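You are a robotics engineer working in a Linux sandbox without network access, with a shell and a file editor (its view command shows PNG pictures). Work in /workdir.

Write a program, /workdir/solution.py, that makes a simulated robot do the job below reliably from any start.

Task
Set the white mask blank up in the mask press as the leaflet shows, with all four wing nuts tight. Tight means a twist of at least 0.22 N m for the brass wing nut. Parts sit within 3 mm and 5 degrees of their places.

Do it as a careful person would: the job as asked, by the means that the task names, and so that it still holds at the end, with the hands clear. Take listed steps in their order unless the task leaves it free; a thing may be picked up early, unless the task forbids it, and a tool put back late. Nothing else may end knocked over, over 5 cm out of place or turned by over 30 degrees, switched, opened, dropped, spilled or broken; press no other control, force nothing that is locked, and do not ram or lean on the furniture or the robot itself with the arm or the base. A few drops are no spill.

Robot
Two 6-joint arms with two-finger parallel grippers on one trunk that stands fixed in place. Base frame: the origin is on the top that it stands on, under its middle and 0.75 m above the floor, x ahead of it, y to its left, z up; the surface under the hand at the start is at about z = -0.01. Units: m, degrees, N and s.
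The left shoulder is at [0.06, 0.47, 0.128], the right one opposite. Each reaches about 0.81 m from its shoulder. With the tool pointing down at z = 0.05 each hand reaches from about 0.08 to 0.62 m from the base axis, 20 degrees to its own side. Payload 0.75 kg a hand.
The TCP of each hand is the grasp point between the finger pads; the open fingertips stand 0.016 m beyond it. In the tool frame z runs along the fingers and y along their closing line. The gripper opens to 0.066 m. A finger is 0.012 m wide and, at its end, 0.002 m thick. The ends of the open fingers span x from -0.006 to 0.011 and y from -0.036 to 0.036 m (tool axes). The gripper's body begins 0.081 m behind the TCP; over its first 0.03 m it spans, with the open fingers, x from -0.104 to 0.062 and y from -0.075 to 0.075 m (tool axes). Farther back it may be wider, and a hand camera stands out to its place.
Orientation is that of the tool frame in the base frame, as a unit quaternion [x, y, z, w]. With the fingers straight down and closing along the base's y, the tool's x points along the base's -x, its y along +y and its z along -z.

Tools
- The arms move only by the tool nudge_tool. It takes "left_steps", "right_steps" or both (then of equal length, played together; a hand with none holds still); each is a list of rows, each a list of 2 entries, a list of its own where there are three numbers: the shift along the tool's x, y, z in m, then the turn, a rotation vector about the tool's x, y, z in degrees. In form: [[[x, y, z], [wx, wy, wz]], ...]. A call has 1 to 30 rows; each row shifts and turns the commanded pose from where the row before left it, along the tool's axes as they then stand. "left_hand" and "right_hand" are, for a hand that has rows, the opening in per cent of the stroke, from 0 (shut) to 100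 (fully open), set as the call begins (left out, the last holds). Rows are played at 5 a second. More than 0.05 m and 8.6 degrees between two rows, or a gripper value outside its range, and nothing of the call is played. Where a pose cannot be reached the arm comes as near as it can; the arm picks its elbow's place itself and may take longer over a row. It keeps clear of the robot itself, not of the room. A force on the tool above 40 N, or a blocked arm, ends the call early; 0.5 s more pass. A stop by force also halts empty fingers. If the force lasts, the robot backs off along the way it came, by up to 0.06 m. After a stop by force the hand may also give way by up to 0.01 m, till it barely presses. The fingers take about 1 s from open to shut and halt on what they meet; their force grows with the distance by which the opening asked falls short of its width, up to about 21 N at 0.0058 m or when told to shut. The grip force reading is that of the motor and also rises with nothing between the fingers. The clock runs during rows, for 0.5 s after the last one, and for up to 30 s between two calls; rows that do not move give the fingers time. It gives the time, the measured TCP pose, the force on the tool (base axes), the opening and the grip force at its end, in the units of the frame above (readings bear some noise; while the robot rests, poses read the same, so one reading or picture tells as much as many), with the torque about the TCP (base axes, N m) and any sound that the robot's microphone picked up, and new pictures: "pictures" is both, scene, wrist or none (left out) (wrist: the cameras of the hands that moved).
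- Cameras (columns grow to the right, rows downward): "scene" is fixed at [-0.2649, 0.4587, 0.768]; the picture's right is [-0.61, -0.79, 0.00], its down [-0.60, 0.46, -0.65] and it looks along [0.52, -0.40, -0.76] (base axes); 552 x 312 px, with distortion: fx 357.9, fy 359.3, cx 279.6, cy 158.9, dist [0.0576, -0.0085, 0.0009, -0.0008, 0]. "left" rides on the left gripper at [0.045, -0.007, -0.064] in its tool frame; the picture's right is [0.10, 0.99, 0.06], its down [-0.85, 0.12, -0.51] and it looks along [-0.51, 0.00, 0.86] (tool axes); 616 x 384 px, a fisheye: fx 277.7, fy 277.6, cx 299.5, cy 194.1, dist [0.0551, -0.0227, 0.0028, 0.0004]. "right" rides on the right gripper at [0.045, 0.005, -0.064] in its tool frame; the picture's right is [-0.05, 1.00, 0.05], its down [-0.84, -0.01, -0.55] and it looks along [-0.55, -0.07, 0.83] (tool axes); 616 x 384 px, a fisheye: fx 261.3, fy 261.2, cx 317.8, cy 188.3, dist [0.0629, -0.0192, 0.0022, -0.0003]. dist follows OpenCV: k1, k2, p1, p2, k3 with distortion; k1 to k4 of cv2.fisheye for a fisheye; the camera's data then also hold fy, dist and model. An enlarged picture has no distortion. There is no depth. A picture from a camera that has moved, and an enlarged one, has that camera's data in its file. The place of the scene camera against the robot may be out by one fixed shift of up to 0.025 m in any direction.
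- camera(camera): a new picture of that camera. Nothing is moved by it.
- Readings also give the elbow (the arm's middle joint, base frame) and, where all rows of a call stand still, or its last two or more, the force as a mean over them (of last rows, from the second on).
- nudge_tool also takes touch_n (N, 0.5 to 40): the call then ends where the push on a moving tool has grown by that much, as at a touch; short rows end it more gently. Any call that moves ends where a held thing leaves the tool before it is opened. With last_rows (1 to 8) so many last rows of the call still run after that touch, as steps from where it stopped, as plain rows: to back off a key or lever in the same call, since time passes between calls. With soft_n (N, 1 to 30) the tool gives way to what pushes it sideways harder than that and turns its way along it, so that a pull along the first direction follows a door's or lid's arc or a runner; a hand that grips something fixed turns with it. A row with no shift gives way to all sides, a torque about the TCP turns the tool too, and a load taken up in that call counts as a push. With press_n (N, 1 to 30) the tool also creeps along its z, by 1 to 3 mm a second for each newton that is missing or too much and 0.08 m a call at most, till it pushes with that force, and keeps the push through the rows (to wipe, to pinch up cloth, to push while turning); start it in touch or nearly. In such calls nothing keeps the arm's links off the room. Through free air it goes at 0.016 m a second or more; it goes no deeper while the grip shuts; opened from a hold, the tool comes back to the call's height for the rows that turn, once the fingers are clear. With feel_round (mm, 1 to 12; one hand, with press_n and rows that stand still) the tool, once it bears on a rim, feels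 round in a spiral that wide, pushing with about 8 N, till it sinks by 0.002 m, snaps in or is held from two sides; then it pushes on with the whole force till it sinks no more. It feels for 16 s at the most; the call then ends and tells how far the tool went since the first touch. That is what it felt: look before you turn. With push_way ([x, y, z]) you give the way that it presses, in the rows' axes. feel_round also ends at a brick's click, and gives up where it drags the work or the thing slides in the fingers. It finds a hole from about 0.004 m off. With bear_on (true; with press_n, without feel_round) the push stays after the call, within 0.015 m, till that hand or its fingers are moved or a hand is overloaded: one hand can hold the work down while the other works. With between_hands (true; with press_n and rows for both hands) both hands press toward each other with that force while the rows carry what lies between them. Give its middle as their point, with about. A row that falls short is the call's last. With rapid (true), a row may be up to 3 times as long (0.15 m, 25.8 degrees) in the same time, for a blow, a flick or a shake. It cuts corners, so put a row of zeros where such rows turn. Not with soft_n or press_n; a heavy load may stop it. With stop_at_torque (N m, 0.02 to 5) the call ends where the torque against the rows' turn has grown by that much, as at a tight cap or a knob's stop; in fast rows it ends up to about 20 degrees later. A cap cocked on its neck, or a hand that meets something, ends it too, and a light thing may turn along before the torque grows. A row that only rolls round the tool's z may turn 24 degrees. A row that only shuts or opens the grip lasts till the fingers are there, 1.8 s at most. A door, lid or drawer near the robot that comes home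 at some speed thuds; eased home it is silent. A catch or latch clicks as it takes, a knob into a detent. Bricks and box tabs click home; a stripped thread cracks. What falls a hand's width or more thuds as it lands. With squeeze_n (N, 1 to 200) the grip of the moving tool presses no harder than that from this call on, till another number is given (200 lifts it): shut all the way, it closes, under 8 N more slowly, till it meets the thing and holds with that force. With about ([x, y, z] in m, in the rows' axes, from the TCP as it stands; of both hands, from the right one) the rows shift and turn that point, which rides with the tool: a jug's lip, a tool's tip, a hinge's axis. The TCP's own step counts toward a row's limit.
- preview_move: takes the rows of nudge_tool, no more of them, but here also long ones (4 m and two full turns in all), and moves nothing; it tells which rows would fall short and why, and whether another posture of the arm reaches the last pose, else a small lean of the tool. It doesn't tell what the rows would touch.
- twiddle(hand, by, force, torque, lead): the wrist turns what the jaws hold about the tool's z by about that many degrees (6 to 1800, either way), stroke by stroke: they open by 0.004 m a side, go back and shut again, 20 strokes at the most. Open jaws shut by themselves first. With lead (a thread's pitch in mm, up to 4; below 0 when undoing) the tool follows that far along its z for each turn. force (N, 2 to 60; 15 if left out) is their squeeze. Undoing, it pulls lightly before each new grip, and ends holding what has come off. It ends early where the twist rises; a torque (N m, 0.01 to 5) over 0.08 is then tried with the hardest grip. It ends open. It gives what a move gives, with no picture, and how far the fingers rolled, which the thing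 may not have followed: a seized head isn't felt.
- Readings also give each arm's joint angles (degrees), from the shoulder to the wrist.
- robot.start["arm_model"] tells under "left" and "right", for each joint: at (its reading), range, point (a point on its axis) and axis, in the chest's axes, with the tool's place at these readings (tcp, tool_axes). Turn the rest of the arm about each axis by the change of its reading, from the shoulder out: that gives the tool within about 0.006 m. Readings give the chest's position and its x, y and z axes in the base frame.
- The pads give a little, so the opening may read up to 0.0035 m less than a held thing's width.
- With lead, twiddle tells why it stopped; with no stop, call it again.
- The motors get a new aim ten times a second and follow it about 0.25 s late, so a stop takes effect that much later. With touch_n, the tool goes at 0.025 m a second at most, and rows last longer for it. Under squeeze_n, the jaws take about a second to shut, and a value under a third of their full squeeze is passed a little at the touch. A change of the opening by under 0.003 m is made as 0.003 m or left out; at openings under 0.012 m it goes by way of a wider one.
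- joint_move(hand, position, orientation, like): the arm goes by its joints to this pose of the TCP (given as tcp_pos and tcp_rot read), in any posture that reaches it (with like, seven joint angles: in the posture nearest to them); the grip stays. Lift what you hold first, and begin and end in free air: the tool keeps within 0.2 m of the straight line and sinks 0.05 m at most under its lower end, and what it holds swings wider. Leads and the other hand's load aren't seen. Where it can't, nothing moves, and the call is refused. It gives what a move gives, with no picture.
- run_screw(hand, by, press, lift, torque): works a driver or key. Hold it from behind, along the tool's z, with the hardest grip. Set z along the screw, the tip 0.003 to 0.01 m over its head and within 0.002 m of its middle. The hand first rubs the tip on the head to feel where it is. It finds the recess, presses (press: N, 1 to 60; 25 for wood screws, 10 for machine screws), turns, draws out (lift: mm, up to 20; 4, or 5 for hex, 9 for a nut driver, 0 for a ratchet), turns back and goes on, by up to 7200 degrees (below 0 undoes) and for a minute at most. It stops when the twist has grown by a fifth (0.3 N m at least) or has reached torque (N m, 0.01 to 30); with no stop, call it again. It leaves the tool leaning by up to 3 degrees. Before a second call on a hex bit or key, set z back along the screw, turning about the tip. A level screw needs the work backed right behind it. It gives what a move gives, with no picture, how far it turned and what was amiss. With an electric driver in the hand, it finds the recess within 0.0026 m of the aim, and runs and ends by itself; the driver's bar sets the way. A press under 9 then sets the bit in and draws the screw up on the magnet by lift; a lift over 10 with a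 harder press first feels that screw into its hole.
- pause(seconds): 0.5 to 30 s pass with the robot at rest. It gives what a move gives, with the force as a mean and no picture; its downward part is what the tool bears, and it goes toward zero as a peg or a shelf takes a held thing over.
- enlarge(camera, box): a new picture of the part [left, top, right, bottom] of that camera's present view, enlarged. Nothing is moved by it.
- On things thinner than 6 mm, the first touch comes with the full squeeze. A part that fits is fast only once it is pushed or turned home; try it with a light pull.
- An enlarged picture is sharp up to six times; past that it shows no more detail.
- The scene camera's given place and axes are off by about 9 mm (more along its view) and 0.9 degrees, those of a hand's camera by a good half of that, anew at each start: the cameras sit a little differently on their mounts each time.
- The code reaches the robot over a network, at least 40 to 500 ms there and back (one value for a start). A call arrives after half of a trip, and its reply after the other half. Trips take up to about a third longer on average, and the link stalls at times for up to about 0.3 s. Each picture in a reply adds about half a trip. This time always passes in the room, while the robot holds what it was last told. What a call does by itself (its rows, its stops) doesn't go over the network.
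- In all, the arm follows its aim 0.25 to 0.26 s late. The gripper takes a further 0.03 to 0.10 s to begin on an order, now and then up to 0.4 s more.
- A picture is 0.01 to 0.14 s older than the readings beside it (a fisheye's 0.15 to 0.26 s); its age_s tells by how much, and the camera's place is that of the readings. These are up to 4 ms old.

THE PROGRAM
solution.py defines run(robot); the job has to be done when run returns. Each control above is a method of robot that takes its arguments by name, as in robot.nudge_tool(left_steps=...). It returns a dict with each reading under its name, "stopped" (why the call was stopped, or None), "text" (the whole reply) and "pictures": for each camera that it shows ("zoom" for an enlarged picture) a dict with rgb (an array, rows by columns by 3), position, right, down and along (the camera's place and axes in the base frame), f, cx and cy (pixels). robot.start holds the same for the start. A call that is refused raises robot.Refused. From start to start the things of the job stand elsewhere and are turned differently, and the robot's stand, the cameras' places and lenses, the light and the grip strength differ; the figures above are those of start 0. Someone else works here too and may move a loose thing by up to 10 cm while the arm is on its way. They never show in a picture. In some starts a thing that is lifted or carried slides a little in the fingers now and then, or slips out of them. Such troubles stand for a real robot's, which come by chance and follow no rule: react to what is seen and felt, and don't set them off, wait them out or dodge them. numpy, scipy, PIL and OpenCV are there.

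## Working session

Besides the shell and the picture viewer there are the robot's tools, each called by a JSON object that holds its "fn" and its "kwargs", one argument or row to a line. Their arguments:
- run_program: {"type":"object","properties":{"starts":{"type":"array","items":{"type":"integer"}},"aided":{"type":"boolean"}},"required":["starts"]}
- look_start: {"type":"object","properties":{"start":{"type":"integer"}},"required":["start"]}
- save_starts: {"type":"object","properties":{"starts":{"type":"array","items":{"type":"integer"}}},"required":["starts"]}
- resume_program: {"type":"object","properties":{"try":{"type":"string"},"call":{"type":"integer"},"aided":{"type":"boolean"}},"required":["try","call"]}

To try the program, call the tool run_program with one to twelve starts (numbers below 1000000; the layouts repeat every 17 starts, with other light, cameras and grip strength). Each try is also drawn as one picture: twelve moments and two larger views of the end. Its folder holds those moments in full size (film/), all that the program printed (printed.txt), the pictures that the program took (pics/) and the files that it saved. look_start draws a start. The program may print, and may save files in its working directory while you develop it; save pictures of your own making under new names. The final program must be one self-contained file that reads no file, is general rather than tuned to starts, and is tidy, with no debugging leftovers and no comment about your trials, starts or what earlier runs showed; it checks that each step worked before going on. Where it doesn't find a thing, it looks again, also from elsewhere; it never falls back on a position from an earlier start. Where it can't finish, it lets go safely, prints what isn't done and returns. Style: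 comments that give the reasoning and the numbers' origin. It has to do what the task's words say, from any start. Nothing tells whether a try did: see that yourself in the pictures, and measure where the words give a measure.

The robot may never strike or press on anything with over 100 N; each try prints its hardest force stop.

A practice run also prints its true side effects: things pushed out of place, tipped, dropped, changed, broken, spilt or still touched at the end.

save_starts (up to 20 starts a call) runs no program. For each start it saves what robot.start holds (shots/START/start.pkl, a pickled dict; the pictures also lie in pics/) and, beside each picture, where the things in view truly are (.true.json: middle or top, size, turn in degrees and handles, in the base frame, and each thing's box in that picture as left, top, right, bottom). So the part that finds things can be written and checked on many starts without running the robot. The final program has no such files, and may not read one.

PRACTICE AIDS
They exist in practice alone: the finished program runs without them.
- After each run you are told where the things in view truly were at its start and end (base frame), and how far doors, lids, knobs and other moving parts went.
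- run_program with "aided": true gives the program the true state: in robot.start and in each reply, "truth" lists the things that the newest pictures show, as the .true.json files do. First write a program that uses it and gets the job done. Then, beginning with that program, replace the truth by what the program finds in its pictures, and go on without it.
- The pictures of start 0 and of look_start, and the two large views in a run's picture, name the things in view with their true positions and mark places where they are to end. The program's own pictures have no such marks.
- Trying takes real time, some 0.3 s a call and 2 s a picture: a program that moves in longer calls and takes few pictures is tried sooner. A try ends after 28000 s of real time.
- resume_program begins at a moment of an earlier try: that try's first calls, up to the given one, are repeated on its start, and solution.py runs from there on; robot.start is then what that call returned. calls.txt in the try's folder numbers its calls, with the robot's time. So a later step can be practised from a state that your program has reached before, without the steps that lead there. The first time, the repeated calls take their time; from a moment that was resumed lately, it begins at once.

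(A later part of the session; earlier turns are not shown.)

```bash
cd /workdir && cat src/g_scene.py
```

```text
# ---------------------------------------------------------------------------
# The scene: what stands where, how to look at it and how to move through it.
# ---------------------------------------------------------------------------

# From 0.32 m above these spots the cameras see all of the table that the arms reach.
SPOTS = [(400, 350), (170, 350), (170, 120), (400, 120), (400, -350), (170, -350), (170, -120), (400, -120)]


def richest_run(values):
    """The first and last index of the stretch with the greatest sum."""
    sums = np.cumsum(values)
    last = np.argmax(sums - np.minimum.accumulate(sums))
    return [np.argmin(sums[:last + 1]), last]


def spun(T, middle, angles):
    """A pose turned about the upright through its middle by each of the angles."""
    return [about(apply(T, middle), (0, 0, angle)) @ T for angle in angles]


def facing(direction):
    """Axes whose z runs along a direction."""
    return rot(swing(UP * np.sign(direction[2]), direction))


class Scene:
    def __init__(self, robot):
        self.arms = [Arm(robot, name) for name in ("left", "right")]
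        self.calibration = Calibration(self.arms)
        self.scale = 1.0
        # Until the press is found, a block as tall as its studs stands in for all that is on the table.
        self.unknown = [Thing(box((90, -520, 0), (700, 520, 125)), np.eye(4))]
        self.leaflet = Thing(loft([upright(np.array([(440, 0), (700, 0), (700, 280), (540, 280)]), y)
                                   for y in (450, -450)], 40), np.eye(4))
        self.fixtures = [Thing(prism(circle(96, 12), -15, 25, 12) + prism(circle(70, 12), 25, 500, 25), np.eye(4))]
        self.fixtures += [Thing(box((-200, -102, -15), (102, 102, 20)) + box((-200, -75, 20), (75, 75, 190)),
                                shifted(*arm.shoulder[:2])) for arm in self.arms]
        self.press = Thing(press_shape(), shifted(270))
        self.board, self.kinds, self.loose, self.fitted = None, [], [], []

    # Moving.

    def obstacles(self, *but):
        things = [self.press, *self.fitted, *self.loose, self.leaflet, *self.fixtures, *self.unknown]
        return [thing for thing in things if thing not in but]

    def room(self, arm, hand, far=25.0):
        """How far the hand, as it is now, and its load would keep from everything."""
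        things = self.obstacles()
        for shape in (finger_shape(round(arm.opening)), arm.palm):
            far = Thing(shape, hand).gap(things, far)
        return Thing(arm.held.shape, hand @ arm.held.pose).gap(things, far) if arm.held else far

    def route(self, arm, goal):
        """The lowest way that draws clear of things as it leaves its ends:
        straight, over the top, or by way of the arm's own side to roll there."""
        ends = arm.hand, goal
        rooms = [self.room(arm, end) for end in ends]
        for detour, height in itertools.product((0, 0.4, 1), (0, 110, 150, 190, 230, 270)):
            up, down = ([arm.joints_for(blend(end, arm.raised(end, height), share)) for share in (0, 0.5, 1)]
                        for end in ends)
            aside = [q + detour * (arm.joints_for(arm.home) - q) * (1, 1, 1, 1, 1, 0) for q in (up[-1], down[-1])]
            corners = up + aside + down[::-1]
            path = [b for a, b in zip(corners, corners[1:]) if abs(b - a).max() > 0.01] or corners[-1:]
            hands = (arm.hand_at(q) for a, b in zip(corners[:1] + path, path)
                     for q in np.linspace(a, b, 2 + int(norm((b - a) / (2.5, 2.5, 3, 7, 7, 15))))[1:])
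            for hand in hands:
                need = min(18, *(room - 3 + 0.15 * norm((hand - end)[:2, 3]) for room, end in zip(rooms, ends)))
                if self.room(arm, hand, need + 1) < need or arm.slack(hand) < -2.5:
                    break
            else:
                return path
        raise Trouble(f"the {arm.name} arm has no clear way")

    def travel(self, arm, goal):
        """Only one arm works at a time; the other waits at its side of the table."""
        for other in self.arms:
            if other is not arm:
                self.park(other)
        arm.follow(self.route(arm, goal), pace=25 if arm.held else 40)

    def park(self, arm):
        if apart(arm.hand, arm.home)[0] > 40:
            arm.follow(self.route(arm, arm.home), pace=40)

    def visit(self, arm, target, distance, roll=None, lean=0, side=0):
        """Goes where the camera shows the target just over the fingertips; gives whether it could.

        `lean` tips the fingers away from the shoulder, `side` across that, and `roll` is about them."""
        outward = heading(target - arm.shoulder)
        roll = arm.rolled if roll is None else roll
        spot = arm.mount[:3, 3] + distance * spin(1, -14)[:, 2]
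        changes = itertools.product((0, 10, 20, 30, 45, -10, -20), (0, 45, -45, 90, -90, 135, -135, 180), (0, 30, 60))
        for tip, turn, back in sorted(changes, key=lambda c: abs(c[0]) + abs(c[1]) / 8 + c[2] / 2):
            hand = (pose(target, spin(2, outward) @ spin(1, -lean - tip) @ spin(0, side)) @ DOWN
                    @ turned(z=roll + turn) @ pose(-spot - back * UP))
            if arm.slack(hand) > 6 and self.room(arm, hand) > 20:
                with contextlib.suppress(Trouble):
                    self.travel(arm, hand)
                    return True
                break
        return False

    # Calibrating.

    def find_press(self, view, middle, reach, heights):
        """The best fit of the press, turned any way, within reach of a point."""
        shape = self.press.shape
        poses = [pose((*middle[:2], z), (0, 0, yaw)) for z in heights for yaw in range(0, 180, 4)]
        T = sweep(view, shape, poses, reach, 3.0, self.fitted)[0][1]
        T = sweep(view, shape, spun(T, shape.middle, range(-4, 5)), 10, 1.5, self.fitted)[0][1]
        fits = [Fit([view], shape, T @ twin, 5, (10, 10, 15, 3, 3, 3), self.fitted) for twin in (np.eye(4), HALF_TURN)]
        note('find_press', [f.score for f in fits])  #dev
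        return max(fits, key=lambda fit: fit.score)

    def calibrate(self):
        for arm in self.arms:
            arm.anchor()
            arm.grip(STROKE)
            self.park(arm)
        for y, arm in itertools.product((0, 150, -150), self.arms[::-1]):
            spot = np.array([270.0, y, 30])
            self.visit(arm, spot, 340, 0)
            view = arm.look()
            fit = self.find_press(view, spot, 150, (-25, 0, 25))
            show('first', view, self.press.shape, fit)  #dev
            if fit.score > 0.5:
                break
        else:
            raise Trouble("the press was not found")
        self.press.put(fit.pose)
        self.calibration.first_guess = pose(fit.pose[:3, 3], (0, 0, heading(fit.pose[:3, 0])))
        # Roll, lean, side and distance all vary, so that every joint's offset shows.
        stations = [(0, 5, 0, 330), (-70, 10, -20, 260), (-150, 25, 10, 300), (-30, 40, 0, 230),
                    (70, 15, 22, 290), (150, 0, -10, 240), (40, 0, 0, 190)]
        for arm in self.arms[::-1]:
            whites = []
            for roll, lean, side, distance in stations:
                if not self.visit(arm, self.press.middle, distance, roll, lean, side):
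                    continue
                view, shape = arm.zoom(self.press.corners), self.press.shape
                doubt = 8 if len(whites) < 3 else 2
                T = sweep(view, shape, spun(self.press.pose, shape.middle, range(-doubt, doubt + 1)), 6 * doubt, 2.0)[0][1]
                fit = Fit([view], shape, Fit([view], shape, T, 6, (10, 10, 10, 3, 3, 3)).pose, 2, (10, 10, 10, 3, 3, 3))
                show('calib', view, shape, fit)  #dev
                if fit.score > 0.5:
                    x, y = view.project(apply(fit.pose, (0, 25, DOME_TOP))).clip(3, view.size - 4).astype(int)
                    whites.append(view.image[y - 3:y + 4, x - 3:x + 4].mean((0, 1)))
                    self.calibration.add(view, fit, self.scale)
                    self.scale = self.calibration.scale
                    self.press = Thing(press_shape().moved(np.eye(4), self.scale), self.calibration.press)
            if len(whites) < 4:
                raise Trouble(f"the {arm.name} arm could not be calibrated")
            arm.tint = np.median([white - white[1] for white in whites], 0)
        self.kinds = make_kinds(self.scale)
        report_calibration(self)  #dev

    # Finding things.

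    @property
    def level(self):
        """The height of the board's top."""
        return self.press.pose[2, 3] + PLATE_FOOT

    def hiders(self, *but):
        held = [Thing(arm.held.shape, arm.hand @ arm.held.pose) for arm in self.arms if arm.held]
        return [thing for thing in (self.press, *self.fitted, *self.loose, *held) if thing not in but]

    def missing(self, kind):
        known = [*self.loose, *self.fitted, *(arm.held for arm in self.arms if arm.held)]
        return kind.count - sum(thing.kind is kind for thing in known)

    def landing(self, view, pixel, height):
        """Where a pixel's ray comes within `height` of the table or of what stands on it."""
        eye, ray = view.camera[:3, 3], view.ray(pixel)
        points = np.linspace(eye, eye + ray * (self.level - BOARD / 2 + height - eye[2]) / min(ray[2], -0.2), 200)
        for thing in self.hiders():
            if thing.shape.radius > 70:
                inside = thing.shape.clearance(apply(thing.back, points - height * UP), 1) < 0
                points = points[:inside.argmax() + 1] if inside.any() else points
        return points[-1]

    def blobs(self, view, kind):
        """The places of patches with a kind's colour and about its size.
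        Stricter bounds on the colour part a thing from shadows round it."""
        eye, sizes = view.camera[:3, 3], np.sort(np.ptp(kind.shape.corners, axis=0))
        known = view.outline([view.fingers, *(thing for thing in self.hiders() if thing.kind is kind)], 2)
        # Dark lines and the shadows along edges are thinner than a collar.
        thinnest = cv2.getStructuringElement(cv2.MORPH_ELLIPSE, (6, 6) if kind.round else (1, 1))
        found = []
        for bound in (0, 0.12, 0.24, 0.36, 0.48):
            mask = cv2.morphologyEx((kind.colour(*view.channels) > bound) & ~known, cv2.MORPH_CLOSE, np.ones((3, 3)))
            _, _, stats, centres = cv2.connectedComponentsWithStats(cv2.morphologyEx(mask, cv2.MORPH_OPEN, thinnest))
            for (*_, width, height, area), centre in zip(stats[1:], centres[1:]):
                if area > 15 and view.covers(centre, 14) and view.ray(centre)[2] < -0.75:
                    place = self.landing(view, centre, kind.shape.middle[2] * 0.8)
                    pixel = norm(place - eye) / view.focus[0]
                    oddity = (abs(math.log(area * pixel ** 2 / (0.8 * sizes[0] * sizes[2])))
                              + max(0, max(width, height) * pixel / kind.shape.radius - 2.4))
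                    if oddity < 1.9 and not any(t.hides(place[None], eye, -1) for t in (self.leaflet, *self.fixtures)):
                        found.append((oddity, place))
        places = [place for _, place in sorted(found, key=lambda item: item[0])]
        return [place for k, place in enumerate(places)
                if all(norm(place - better) > 0.3 * kind.shape.radius + 6 for better in places[:k])]

    def recognise(self, view, kind, poses, reach, others, least=0.74):
        """The part's best fit near any of the poses, or None if it is not there."""
        cell = max(kind.cell, reach / 55)
        fits = []
        for _, T in sweep(view, kind.shape, poses, reach, cell):
            if len(fits) < 4 and all(apart(T, fit.pose)[1] > 14 for fit in fits):
                for off in (5 * cell, 2 * kind.cell):
                    fit = Fit([view], kind.shape, T, off, (10, 10, 4, 8, 8, 10), others)
                    T = fit.pose
                fit.score *= self.plausible(view, kind, fit, others)
                fits.append(fit)
        best = max(fits, key=lambda fit: fit.score)
        show('rec_' + kind.name[-3:] + fmt([f.score for f in fits]).replace(' ', '_'), view, kind.shape, best, others)  #dev
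        return best if best.score > least else None

    def plausible(self, view, kind, fit, others):
        """From 0 to 1: whether enough of a fitted part is in sight, and in its own colour."""
        in_sight = min(1, 1.8 * fit.count / max(1, len(showing(kind.shape, fit.pose, view.camera[:3, 3]))))
        if kind.colour is None:
            return in_sight
        inside = view.outline([Thing(kind.shape, fit.pose)], 0) & ~view.outline([view.fingers])
        return in_sight * min(1, 1.5 * (inside & (kind.colour(*view.channels) > 0)).sum() / max(1, inside.sum()))

    def enlist(self, kind, fit):
        """Notes a part that was found, unless it is known already."""
        if fit:
            thing = Thing(kind.shape, fit.pose, kind)
            if all(norm(thing.middle - other.middle) > 14 for other in self.hiders() if other.kind is kind):
                self.loose.append(thing)
                note('FOUND', kind.name, thing.middle, ps(thing.pose))  #dev

    def scan(self, view, spot, thorough):
        """Looks through a wide picture round a spot for the parts that are missing."""
        for kind in sorted(filter(self.missing, self.kinds), key=lambda kind: -kind.shape.radius):
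            shape, reach = kind.shape, 8 + 0.35 * kind.shape.radius
            if kind.colour:
                hints = [sweep(view, shape, kind.resting(place, place[2] - 0.8 * shape.middle[2]), reach, 2 * kind.cell)[0]
                         for place in self.blobs(view, kind)]
            else:                      # white and wood tell nothing here
                hints = sweep(view, shape, kind.resting(spot, self.level - 2), 170, 3.0)[:1]
            note('hints', kind.name, [h[0] for h in hints])  #dev
            for score, T in sorted(hints, key=lambda hint: -hint[0])[:6]:
                if self.missing(kind) and score > (0.7 if kind.round and not thorough else 0.5):
                    hint = Thing(shape, T)
                    close = view.arm.zoom(hint.middle + at_height(oblong(2, 2), 0) * (shape.radius + 8))
                    self.enlist(kind, self.recognise(close, kind, kind.resting(hint.middle, hint.low[2]), reach, self.hiders()))

    def search(self, kinds, near=None):
        """Goes over the table till all parts of these kinds are found; the second time from another side."""
        spots = SPOTS if near is None else sorted(SPOTS + [near[:2]], key=lambda spot: norm(spot - near[:2]))
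        for (roll, lean), spot in itertools.product(((60, 0), (-60, -15), (150, 20)), spots):
            if any(map(self.missing, kinds)):
                self.look_over(spot, roll, lean, thorough=True)

    def look_over(self, spot, roll=0, lean=0, thorough=False):
        spot = np.append(spot, self.level)
        arm = self.nearest(spot)
        self.visit(arm, spot, 320, roll + heading(spot - arm.shoulder), lean)
        view = arm.look()
        self.scan(view, spot, thorough)
        return view

    def survey(self):
        self.calibrate()
        self.find_leaflet()
        self.find_board([self.look_over(spot) for spot in SPOTS])
        self.search(self.kinds)
        self.unknown = []

    def find_board(self, views, cell=3.0):
        """The board's edge is a step that fingers and parts must keep off. It is
        the rectangle that best parts the bluish floor from the wooden one."""
        xs, ys = np.arange(-220, 220, cell), np.arange(-520, 520, cell)
        grid = at_height(np.dstack(np.meshgrid(xs + 300, ys)).reshape(-1, 2), self.level)
        warmth, nearest = np.zeros(len(grid)), np.full(len(grid), 450.0)
        for view in views:
            pixels, distance = view.project(grid), norm(grid - view.camera[:3, 3], axis=1)
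            x, y = pixels.clip(0, view.size - 1).round().astype(int).T
            taken = view.outline([view.fingers, *self.hiders()])
            better = view.covers(pixels) & (taken[y, x] == 0) & (distance < nearest)
            warmth[better] = ((view.image[y, x] - view.arm.tint) @ (1, 0, -1))[better]
            nearest[better] = distance[better]
        seen = nearest < 450
        votes = (seen * np.sign(np.percentile(warmth[seen], (15, 85)).mean() - warmth)).reshape(len(ys), -1)
        best = -np.inf
        for yaw in np.arange(-20, 20, 0.5):
            level = cv2.warpAffine(votes, cv2.getRotationMatrix2D((220 / cell, 520 / cell), yaw, 1), votes.shape[::-1])
            columns = richest_run(level[abs(ys) < 300].sum(0))
            rows = richest_run(level[:, slice(*columns)].sum(1))
            if (total := level[slice(*rows), slice(*columns)].sum()) > best:
                best = total
                self.board = Thing(box(*zip(xs[columns], ys[rows], (-BOARD, 0))), pose((300, 0, self.level), (0, 0, yaw)))
        note('board', self.board.middle, np.ptp(self.board.shape.corners, axis=0), ps(self.board.pose))  #dev

    def off_board(self, points):
        """How far points are outside the board's outline; below 0 inside it."""
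        corners = self.board.shape.corners[:, :2]
        local = apply(self.board.back, points)[..., :2]
        return np.maximum(corners.min(0) - local, local - corners.max(0)).max(-1)

    def nearest(self, point):
        return min(self.arms, key=lambda arm: norm(point - arm.shoulder))

    def find_leaflet(self):
        """Parts may lie close in front of it. If it is not found, the wall that stands in for it stays."""
        shape = leaflet_shape()
        for arm, y in zip(self.arms * 2, (120, -60, 280, -200)):
            if self.visit(arm, np.array([540.0, y, 110]), 380, 0, 25, -20 * arm.side):
                view = arm.look()
                poses = [pose((570, y, self.level - BOARD), (0, 0, yaw)) for yaw in range(-30, 31, 2)]
                fit = Fit([view], shape, sweep(view, shape, poses, 200, 4.0)[0][1], 10, (20, 20, 3, 1, 3, 5))
                show('leaflet', view, shape, fit)  #dev
                if fit.score > 0.6 and fit.count > 60:
                    self.leaflet = Thing(shape, fit.pose)
                    return

    # Keeping track.

    def track_press(self, view):
        """Brings the press's pose up to date from a view; gives whether it was near where expected."""
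        shape, others = self.press.shape, self.hiders(self.press)
        fit = Fit([view], shape, self.press.pose, 2.5, (3, 3, 0.5, 0.2, 0.2, 1.5), others)
        if fit.score < 0.7:
            T = sweep(view, shape, spun(self.press.pose, shape.middle, range(-6, 7)), 20, 1.2, others)[0][1]
            fit = max(fit, Fit([view], shape, T, 2.5, (3, 3, 0.5, 0.2, 0.2, 1.5), others), key=lambda fit: fit.score)
        show('press', view, shape, fit, others)  #dev
        if fit.score < 0.6 or fit.count < 30:
            return False
        self.calibration.add(view, fit, self.scale)
        note('  press moved', step_of(self.press.back @ self.calibration.press), self.calibration.strain)  #dev
        self.move_press(self.calibration.press)
        return True

    def move_press(self, T):
        change = T @ self.press.back
        for thing in (self.press, *self.fitted):
            thing.put(change @ thing.pose)

    def track_held(self, view):
        """Measures where a part sits in the fingers, as it may have slid or swung; gives whether it could."""
        held, hand = view.arm.held, view.hand

        def fitted(T):
            return Fit([view], held.shape, T, 2, (2, 0.5, 2, 2, 8, 4), axes=hand[:3, :3])

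        fit = fitted(hand @ held.pose)
        if fit.score < 0.8:
            sight = unit(apply(hand, held.middle) - view.camera[:3, 3])
            poses = [pose(depth * sight) @ hand @ about((4, 0, 13), (0, angle, 0)) @ held.pose
                     for depth in (0, -4, 4, 8) for angle in range(-32, 33, 4)]
            found = sweep(view, held.shape, poses, 10, min(held.kind.cell, 1), plane=facing(sight))
            fit = max(fit, *(fitted(T) for _, T in found[:3]), key=lambda fit: fit.score)
        show('held', view, held.shape, fit)  #dev
        if fit.score < 0.55 or fit.count < 20:
            return False
        note('  held moved', apply(inv(hand) @ fit.pose, held.shape.middle) - held.middle, rotvec(inv(hand) @ fit.pose @ held.back))  #dev
        held.put(inv(hand) @ fit.pose)
        return True
```

```bash
cd /workdir && cat src/h_plan.py src/i_nuts.py src/j_job.py
```

```text
# ---------------------------------------------------------------------------
# Planning: which arm takes which part, how, and where to. A part that lies
# wrongly or on the wrong side is first set down upright on a free spot.
# ---------------------------------------------------------------------------

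Hold = namedtuple("Hold", "cost twin opening")
Move = namedtuple("Move", "cost arm grip source take target leave")


class Site:
    """A pose where a part is taken or let go, which the hand reaches from `rise` mm straight above."""

    def __init__(self, scene, kind, T, rise=40.0, thing=None, seat=None):
        self.scene, self.kind, self.pose, self.rise, self.thing, self.seat = scene, kind, T, rise, thing, seat
        self.holds = {}
        part = Thing(kind.shape, T)
        self.floor = scene.level if seat else part.low[2]
        self.obstacles = scene.obstacles(thing)
        if scene.off_board(part.middle) > 0 and self.floor < scene.level:
            self.obstacles.append(Thing(scene.board.shape, shifted(z=self.floor + BOARD - scene.level) @ scene.board.pose))

    def hold(self, arm, grip):
        """The best way for an arm to have the part here in a grip, or None."""
        if (arm, grip) not in self.holds:
            best = None
            efforts = [(self.effort(arm, self.pose @ twin @ grip.pose), twin) for twin in self.kind.twins]
            for effort, twin in sorted(efforts, key=lambda item: item[0]):
                for narrowing in (1, 2):
                    if effort + 3 * (narrowing - 1) < (best.cost if best else np.inf):
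                        opening = min(STROKE, grip.width + self.kind.spare / narrowing)
                        cost = effort + 3 * (narrowing - 1) + self.crowding(arm, self.pose @ twin @ grip.pose, opening)
                        best = Hold(cost, twin, opening) if cost < (best.cost if best else np.inf) else best
            self.holds[arm, grip] = best
        return self.holds[arm, grip]

    def effort(self, arm, hand):
        """A cost for leaning and for joints near their ends."""
        lean = angle_between(hand[:3, 2], -UP)
        if lean > 65 or (slack := arm.slack(hand)) < 2 or arm.slack(shifted(z=self.rise) @ hand) < 0:
            return np.inf
        return (lean / 40) ** 2 + (hand[2, 1] / 0.15) ** 2 + 25 / (slack + 3)

    def crowding(self, arm, hand, opening):
        """A cost for coming near other things on the way down."""
        cost = 0
        for height in np.linspace(0, self.rise, 3):
            fingers, palm = (Thing(shape, shifted(z=height) @ hand) for shape in (finger_shape(round(opening)), arm.palm))
            if fingers.low[2] < self.floor + 1 or palm.low[2] < self.scene.level + 3:
                return np.inf
            room = min(fingers.gap(self.obstacles, 7) - 1, palm.gap(self.obstacles, 19) / 2 - 3.5)
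            if room < 0:
                return np.inf
            cost = max(cost, (6 - room) ** 2 / 6)
        return cost


def best_move(arms, sources, targets, bound=np.inf):
    best = None
    for grip, arm, target in itertools.product(sources[0].kind.grips, arms, targets):
        if grip.cost < bound and (grip.fits or not target.seat):
            for source in sources:
                take = source.hold(arm, grip)
                leave = take and grip.cost + take.cost < bound and target.hold(arm, grip)
                if leave and (cost := grip.cost + take.cost + leave.cost) < bound:
                    best, bound = Move(cost, arm, grip, source, take, target, leave), cost
    return best


def free_poses(scene, thing, attitudes, wish):
    """Poses for a part on level, free floor, sorted by a cost of their place."""
    shape, others = thing.shape, scene.obstacles(thing)
    places = [np.array([x, y, 0.0]) for x in range(110, 460, 25) for y in range(-375, 376, 25)]
    for place in sorted(places, key=wish):
        outside = scene.off_board(place) > 0
        for attitude in attitudes:
            part = Thing(shape, standing(shape, attitude, place, scene.level - BOARD * outside))
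            foot = part.corners[part.corners[:, 2] < part.low[2] + 4]
            edge = scene.off_board(foot)
            if (edge.min() > 12 if outside else edge.max() < -8) and part.gap(others, 20) >= 20:
                yield part.pose


def relay(scene, source, targets):
    """The best move to a free spot where the part stands upright and can go on to the press."""
    kind, thing = source.kind, source.thing
    takers = [arm for arm in scene.arms if any(t.hold(arm, g) for t in targets for g in kind.grips[:8] if g.fits)]
    givers = [arm for arm in scene.arms if any(source.hold(arm, grip) for grip in kind.grips)]
    if not givers or not takers:
        return None

    def wish(place):                   # an arm works best some 0.38 m from its shoulder
        return norm(place - thing.middle) / 400 + sum(
            min((norm((place - arm.shoulder)[:2]) - 380) ** 2 for arm in arms) / 100 ** 2 for arms in (givers, takers))

    best, bound = None, np.inf
    uprights = [turned(z=yaw) for yaw in ((0,) if kind.round else (0, 60, 120))]
    for count, T in enumerate(free_poses(scene, thing, uprights, wish)):
        if count >= (12 if best else 90):
            break
        onward = best_move(takers, [Site(scene, kind, T, thing=thing)], targets, bound)
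        if onward:
            # A nut or collar that is let go leaning by this much still falls upright.
            leans = (0, 18, -18, 28, -28) if kind.shape.radius < 25 and tilt(source.pose) > 60 else (0,)
            poses = [standing(kind.shape, T @ turned(x=lean), T[:3, 3], T[2, 3]) for lean in leans]
            move = best_move(givers, [source], [Site(scene, kind, P, thing=thing) for P in poses], bound - onward.cost)
            if move:
                bound = move.cost + onward.cost
                best = move._replace(cost=bound)
    return best


def fetch(scene, source, targets):
    """For a part that is hemmed in: a move that keeps its attitude, to where a relay can take it up."""
    kind, thing = source.kind, source.thing
    attitudes = [turned(z=yaw) @ thing.pose for yaw in range(0, 360, 45)]
    others = scene.obstacles(thing)

    def wish(place):                   # as much room all round as there is
        return norm(place - thing.middle) / 5 - min(
            other.shape.clearance(apply(other.back, [place + 60 * UP]), 170).item() for other in others)

    if any(source.hold(arm, grip) for arm in scene.arms for grip in kind.grips):
        for T in itertools.islice(free_poses(scene, thing, attitudes, wish), 40):
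            stop = Site(scene, kind, T, thing=thing)
            if (move := best_move(scene.arms, [source], [stop])) and relay(scene, stop, targets):
                return move
    return None


def plan(scene, kind, seats):
    """The next move toward filling one of the seats."""
    sources = [Site(scene, kind, thing.pose, thing=thing) for thing in scene.loose if thing.kind is kind]
    targets = [Site(scene, kind, seat.at(seat.release + 2), seat.clear - seat.release, seat=seat) for seat in seats]
    if not sources:
        raise Trouble(f"no {kind.name} was found")
    move = best_move(scene.arms, sources, targets)
    if not move or move.cost > 11:     # awkward enough for a second move to pay
        moves = [move and move._replace(cost=move.cost - 5), *(relay(scene, source, targets) for source in sources)]
        move = min(filter(None, moves), key=lambda move: move.cost, default=None)
    for source in sources:
        move = move or fetch(scene, source, targets)
    if not move:
        raise Trouble(f"no {kind.name} can be reached")
    note('PLAN', kind.name, move.arm.name, move.cost, 'from', move.source.thing.middle.round(), 'to', ps(move.target.pose), 'seat' if move.target.seat else 'RELAY', 'w', move.grip.width, 'lean', angle_between(move.grip.pose[:3, 2], -UP), move.take.cost, move.leave.cost)  #dev
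    return move
# ---------------------------------------------------------------------------
# Turning a wing nut: the jaws take its wing tips, right on the wrist's axis,
# for half a turn at a time.
# ---------------------------------------------------------------------------

PITCH = 1.25                           # of an M8 thread
THREAD = 5.2                           # a nut that is slipped on stops this far over its collar


class Wrench:
    """An arm at work on one nut."""

    def __init__(self, scene, seat):
        self.scene, self.seat, self.nut = scene, seat, seat.part
        self.grip = Grip((0, 0, 2.5), WINGSPAN * scene.scale, yaw=90, pinch=(0, 0, 15))
        self.open = self.grip.width + 14
        _, self.arm, self.end = max(((self.merit(arm, end), arm, end) for arm in scene.arms for end in range(30, 161, 10)),
                                    key=lambda choice: choice[0])

    def merit(self, arm, end):
        """How well an arm does strokes that end at this roll: the hand's bracket swings wide."""
        hands = [self.hand(arm, roll) for roll in np.linspace(end - 195, end, 9)]
        slack = min(map(arm.slack, hands))
        return slack if slack < 0 else min(slack, 25) + 4 * min(Thing(arm.palm, hand).gap(self.scene.obstacles()) for hand in hands)

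    def hand(self, arm, roll):
        """The hand round the nut, at a roll of the wrist."""
        hand = self.nut.pose @ self.grip.pose
        return hand @ turned(z=roll - arm.side * arm.joints_for(hand)[5])

    @property
    def start(self):
        """The roll at which the jaws meet the wings, 15 to 195 degrees before the stroke's end."""
        wings = self.arm.side * self.arm.joints_for(self.nut.pose @ self.grip.pose)[5]
        return self.end - 15 - (self.end - 15 - wings) % 180

    def sight(self):
        """Measures where the nut is and how its wings stand."""
        scene, nut = self.scene, self.nut
        view = self.arm.zoom(nut.corners, 40)
        T = sweep(view, nut.shape, spun(nut.pose, nut.shape.middle, range(0, 180, 5)), 8, nut.kind.cell)[0][1]
        fit = Fit([view], nut.shape, T, 2, (3, 3, 3, 0.05, 0.05, 5))
        show('nut', view, nut.shape, fit)  #dev
        note('  nut at', step_of(inv(self.seat.at()) @ fit.pose))  #dev
        if fit.score < 0.6:
            raise Trouble("a wing nut is not on its stud")
        nut.put(fit.pose)

    def approach(self):
        arm = self.arm
        arm.grip(STROKE)
        hand = self.hand(arm, self.start)
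        self.scene.travel(arm, arm.raised(hand, hand[2, 3] + 30))
        self.sight()
        arm.slide(shifted(z=2) @ self.hand(arm, self.start), 8)

    def take(self):
        arm = self.arm
        arm.roll(self.start - arm.rolled)
        self.sight()
        goal = self.hand(arm, self.start)
        miss = step_of(inv(goal) @ arm.hand)
        note('  take miss', miss)  #dev
        if norm(miss / (1, 1.5, 3, 3, 3, 4)) > 1:
            arm.settle(goal, 0.9, 4)
        arm.relax()
        arm.grip(0)

    def release(self):
        arm = self.arm
        self.nut.put(pose(self.nut.pose[:3, 3], (0, 0, heading(arm.hand[:3, 1]))))
        arm.grip(self.open)

    def leave(self):
        self.arm.slide(self.arm.raised(self.arm.hand, self.arm.hand[2, 3] + 35), 8)

    def run_down(self, angle):
        arm = self.arm
        self.approach()
        while angle > 20:
            self.take()
            stroke = min(angle, self.end - arm.rolled)
            free = arm.roll(stroke, stop_at_torque=0.2)
            note('NUT stroke', stroke, arm.opening, arm.reading('wrist_force'), arm.reading('wrist_torque'))  #dev
            self.release()
            angle = angle - stroke if free else 0
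        self.leave()
# ---------------------------------------------------------------------------
# The job.
# ---------------------------------------------------------------------------

class Seat:
    """A part's place on the press. Heights are over that place: at `entry` the
    part first meets what guides it, at `release` the fingers let go, and from
    `clear` up it may move sideways."""

    def __init__(self, scene, kind, T, entry, release, clear):
        self.scene, self.kind, self.local = scene, kind, pose(T[:3, 3] * scene.scale, T[:3, :3])
        self.entry, self.release, self.clear = np.multiply((entry, release, clear), scene.scale)
        self.part = None

    def at(self, height=0.0):
        return self.scene.press.pose @ shifted(z=height) @ self.local


def make_seats(scene):
    """The leaflet's steps, each a list of seats."""
    block, mask, mould, bar, collar, nut = scene.kinds
    block_z, mask_z, mould_z = 17.2, 23.0, 24.3
    bar_z = mould_z + MOULD_TOP
    collar_z = bar_z + BAR_HEIGHT
    nut_z = collar_z + COLLAR_HEIGHT

    def on_studs(kind, places, z, release):
        return [Seat(scene, kind, shifted(*place, z), STUD_TOP - z, release, STUD_TOP - z + 14) for place in places]

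    return [[Seat(scene, block, shifted(z=block_z) @ eye, 35.4, 4, 58) for eye in EYES],
            [Seat(scene, mask, shifted(z=mask_z), 26.2, 20.5, 60)],
            [Seat(scene, mould, shifted(z=mould_z), 23, 0.5, 98)],
            on_studs(bar, STUDS[:2] * (1, 0), bar_z, 2),
            on_studs(collar, STUDS, collar_z, 3),
            on_studs(nut, STUDS, nut_z + THREAD, 1)]


class Job:
    def __init__(self, robot):
        self.robot, self.scene = robot, Scene(robot)
        self.last_seen = None          # where the part in work was last known to be
        self.taken_at = None           # the hand's pose as it gripped that part

    def examine(self, arm, thing, earlier=()):
        """Measures a loose part from where the hand is; someone may have moved it."""
        scene, kind = self.scene, thing.kind
        view, others = arm.zoom(thing.corners, 30), scene.hiders(thing)
        if earlier:
            fit = Fit([view], kind.shape, thing.pose, 2, (3, 3, 3, 3, 3, 5), others)
            show('near', view, kind.shape, fit, others)  #dev
            fit = fit.score > 0.55 and Fit([*earlier, view], kind.shape, fit.pose, 1, (3, 3, 3, 3, 3, 5), others)
        else:
            poses = [shifted(z=z) @ T for z in (0, -4, 4) for T in spun(thing.pose, kind.shape.middle, (0, -2, 2))]
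            fit = scene.recognise(view, kind, poses, 12, others, least=0.62)
        if not fit:
            scene.loose.remove(thing)
            self.last_seen = thing.middle
            raise Trouble(f"the {kind.name} is no longer where it was")
        note('  examine', apply(fit.pose, kind.shape.middle) - thing.middle, fit.score, ps(fit.pose))  #dev
        thing.put(fit.pose)
        return view

    def pick(self, move):
        scene, arm, thing = self.scene, move.arm, move.source.thing
        kind = thing.kind

        def hand(height=0.0):
            return shifted(z=height) @ thing.pose @ move.take.twin @ move.grip.pose

        over = thing.high[2] - Thing(finger_shape(round(move.take.opening)), hand()).low[2] + 6
        arm.grip(move.take.opening)
        scene.travel(arm, arm.raised(hand(), hand()[2, 3] + over + 25 + 0.9 * kind.shape.radius))
        view = self.examine(arm, thing)
        arm.settle(hand(over), 1.5)
        self.examine(arm, thing, [view])
        arm.slide(hand(2), 8)
        arm.settle(hand(), 0.9, 5)
        if apart(arm.hand, hand())[0] > 3.5:
            raise Trouble(f"the fingers did not get round the {kind.name}")
        arm.grip(0, kind.squeeze)
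        note('gripped', arm.opening, move.grip.width, float(arm.reading('gripper_force')))  #dev
        scene.loose.remove(thing)
        self.last_seen, self.taken_at = thing.middle, arm.hand
        # The jaws centre the part between them; along them it stays where it was seen.
        seen, planned = inv(arm.hand) @ thing.pose @ move.take.twin, inv(move.grip.pose)
        arm.held = Thing(kind.shape, shifted(y=(apply(planned, kind.shape.middle) - apply(seen, kind.shape.middle))[1]) @ seen, kind)
        arm.slide(hand(move.source.rise), 8)
        if abs(arm.opening + 1.5 - move.grip.width) > 6 or not scene.track_held(self.glance(arm)):
            raise Trouble(f"the {kind.name} is not held properly")

    def glance(self, arm):
        """A picture of the fingers' load and all round it."""
        return arm.zoom([arm.hand[:3, 3]], 200)

    def holding(self, move, T):
        """The hand pose that brings the held part to pose T, as it sits in the fingers now."""
        held = move.arm.held
        hand = T @ move.leave.twin @ held.back
        if held.kind.round:            # it may be turned any way
            planned = T @ move.leave.twin @ move.grip.pose
            hand = about(T[:3, 3], UP * (heading(planned[:3, 1]) - heading(hand[:3, 1]))) @ hand
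        return hand

    def let_go(self, move, rise):
        arm = move.arm
        thing = Thing(arm.held.shape, arm.hand @ arm.held.pose, arm.held.kind)
        arm.grip(move.leave.opening)
        arm.held, self.last_seen = None, thing.middle
        arm.slide(arm.raised(arm.hand, arm.hand[2, 3] + rise), 8)
        return thing

    def set_down(self, move):
        scene, arm, T = self.scene, move.arm, move.target.pose
        scene.travel(arm, self.holding(move, shifted(z=30) @ T))
        arm.settle(self.holding(move, shifted(z=6) @ T), 2)
        arm.slide(self.holding(move, shifted(z=-1.5) @ T), 3, free=False)
        thing = self.let_go(move, 75)
        kind = thing.kind
        view = arm.zoom(thing.corners, 50)
        scene.enlist(kind, scene.recognise(view, kind, kind.resting(thing.middle, thing.low[2]), 20, scene.hiders()))

    def bring(self, move):
        """Carries the part to just over its seat, looking at both twice on the way down."""
        scene, arm, seat = self.scene, move.arm, move.target.seat
        scene.travel(arm, self.holding(move, seat.at(seat.clear)))
        scene.calibration.loosen()
        for height, within in ((6, 1.5), (2.5, 0.6)):
            view = self.glance(arm)
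            scene.track_press(view)
            if not scene.track_held(view):
                raise Trouble(f"the {seat.kind.name} has slipped")
            arm.settle(self.holding(move, seat.at(seat.entry + height)), within)

    def height(self, move):
        """How far the held part is over its seat."""
        return (inv(move.target.seat.at()) @ move.arm.hand @ move.arm.held.pose @ inv(move.leave.twin))[2, 3]

    def lower(self, move, end):
        """Lowers the part in short steps. The soft arm presses with only a few
        newtons where it catches, and small sidesteps then find the way in."""
        arm, seat = move.arm, move.target.seat
        sidesteps = [(0, 0), (0, 0), *circle(1.6, 4), *circle(3.4, 6)]
        caught, reached = 0, self.height(move)
        while reached > end + 1.2:
            if caught >= len(sidesteps):
                return False
            aim = max(reached - (4 if reached > seat.entry - 5 else 9), end - (caught > 0))
            arm.slide(self.holding(move, shifted(*sidesteps[caught]) @ seat.at(aim)), 3, free=False)
            note('  lower', aim, (inv(seat.at()) @ arm.hand @ arm.held.pose @ inv(move.leave.twin))[:3, 3], arm.reading('wrist_force'))  #dev
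            caught = 0 if self.height(move) < reached - 1 else caught + 1
            reached = min(reached, self.height(move))
        return True

    def insert(self, move):
        scene, arm, seat = self.scene, move.arm, move.target.seat
        for _ in range(3):
            self.bring(move)
            if self.lower(move, seat.release):
                break
            arm.slide(self.holding(move, seat.at(seat.clear)), 5)
        else:
            raise Trouble(f"the {seat.kind.name} does not go in")
        self.check_seated(arm, self.let_go(move, 70), seat)

    def check_seated(self, arm, thing, seat):
        scene = self.scene
        thing.put(seat.at())
        scene.fitted.append(thing)
        scene.visit(arm, thing.middle, 130 + thing.shape.radius)
        view = arm.zoom([thing.middle], 200)
        scene.calibration.loosen()
        scene.track_press(view)
        others = scene.hiders(thing)
        fit = Fit([view], thing.shape, thing.pose, 3, (3, 3, 5, 3, 3, 3), others)
        show('seated', view, thing.shape, fit, others)  #dev
        note('SEATED', seat.kind.name, step_of(inv(seat.at()) @ fit.pose))  #dev
        distance, angle = apart(*(T @ pose(thing.shape.middle) for T in (fit.pose, seat.at())))
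        if fit.score < 0.65 or distance > 2.8 or angle > 4.5:
            scene.fitted.remove(thing)
            raise Trouble(f"the {seat.kind.name} does not sit right")
        seat.part = thing

    def recover(self):
        """After a trouble: puts back what is still held, and draws the hands up."""
        scene = self.scene
        for arm in scene.arms:
            if arm.held and arm.opening < 2:
                self.last_seen, arm.held = arm.hand[:3, 3], None
            if arm.hand[2, 3] < 170:
                arm.slide(arm.raised(arm.hand, arm.hand[2, 3] + 45), 6, free=False)
                arm.anchor()
            if arm.held:
                scene.travel(arm, arm.raised(self.taken_at, self.taken_at[2, 3] + 40))
                arm.slide(shifted(z=2) @ self.taken_at, 5, free=False)
                arm.grip(arm.opening + 12)
                self.last_seen, arm.held = arm.hand[:3, 3], None
                arm.slide(arm.raised(arm.hand, arm.hand[2, 3] + 60), 8)

    def fill(self, seats):
        """Does one step of the leaflet."""
        scene, kind, troubles = self.scene, seats[0].kind, 0
        while empty := [seat for seat in seats if not seat.part]:
            try:
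                scene.search([kind], self.last_seen)
                move = plan(scene, kind, empty)
                self.pick(move)
                self.insert(move) if move.target.seat else self.set_down(move)
                checkpoint(self)  #dev
            except Trouble as trouble:
                note('TROUBLE', trouble)  #dev
                troubles += 1
                if troubles > 4 * len(seats):
                    raise
                self.recover()
```

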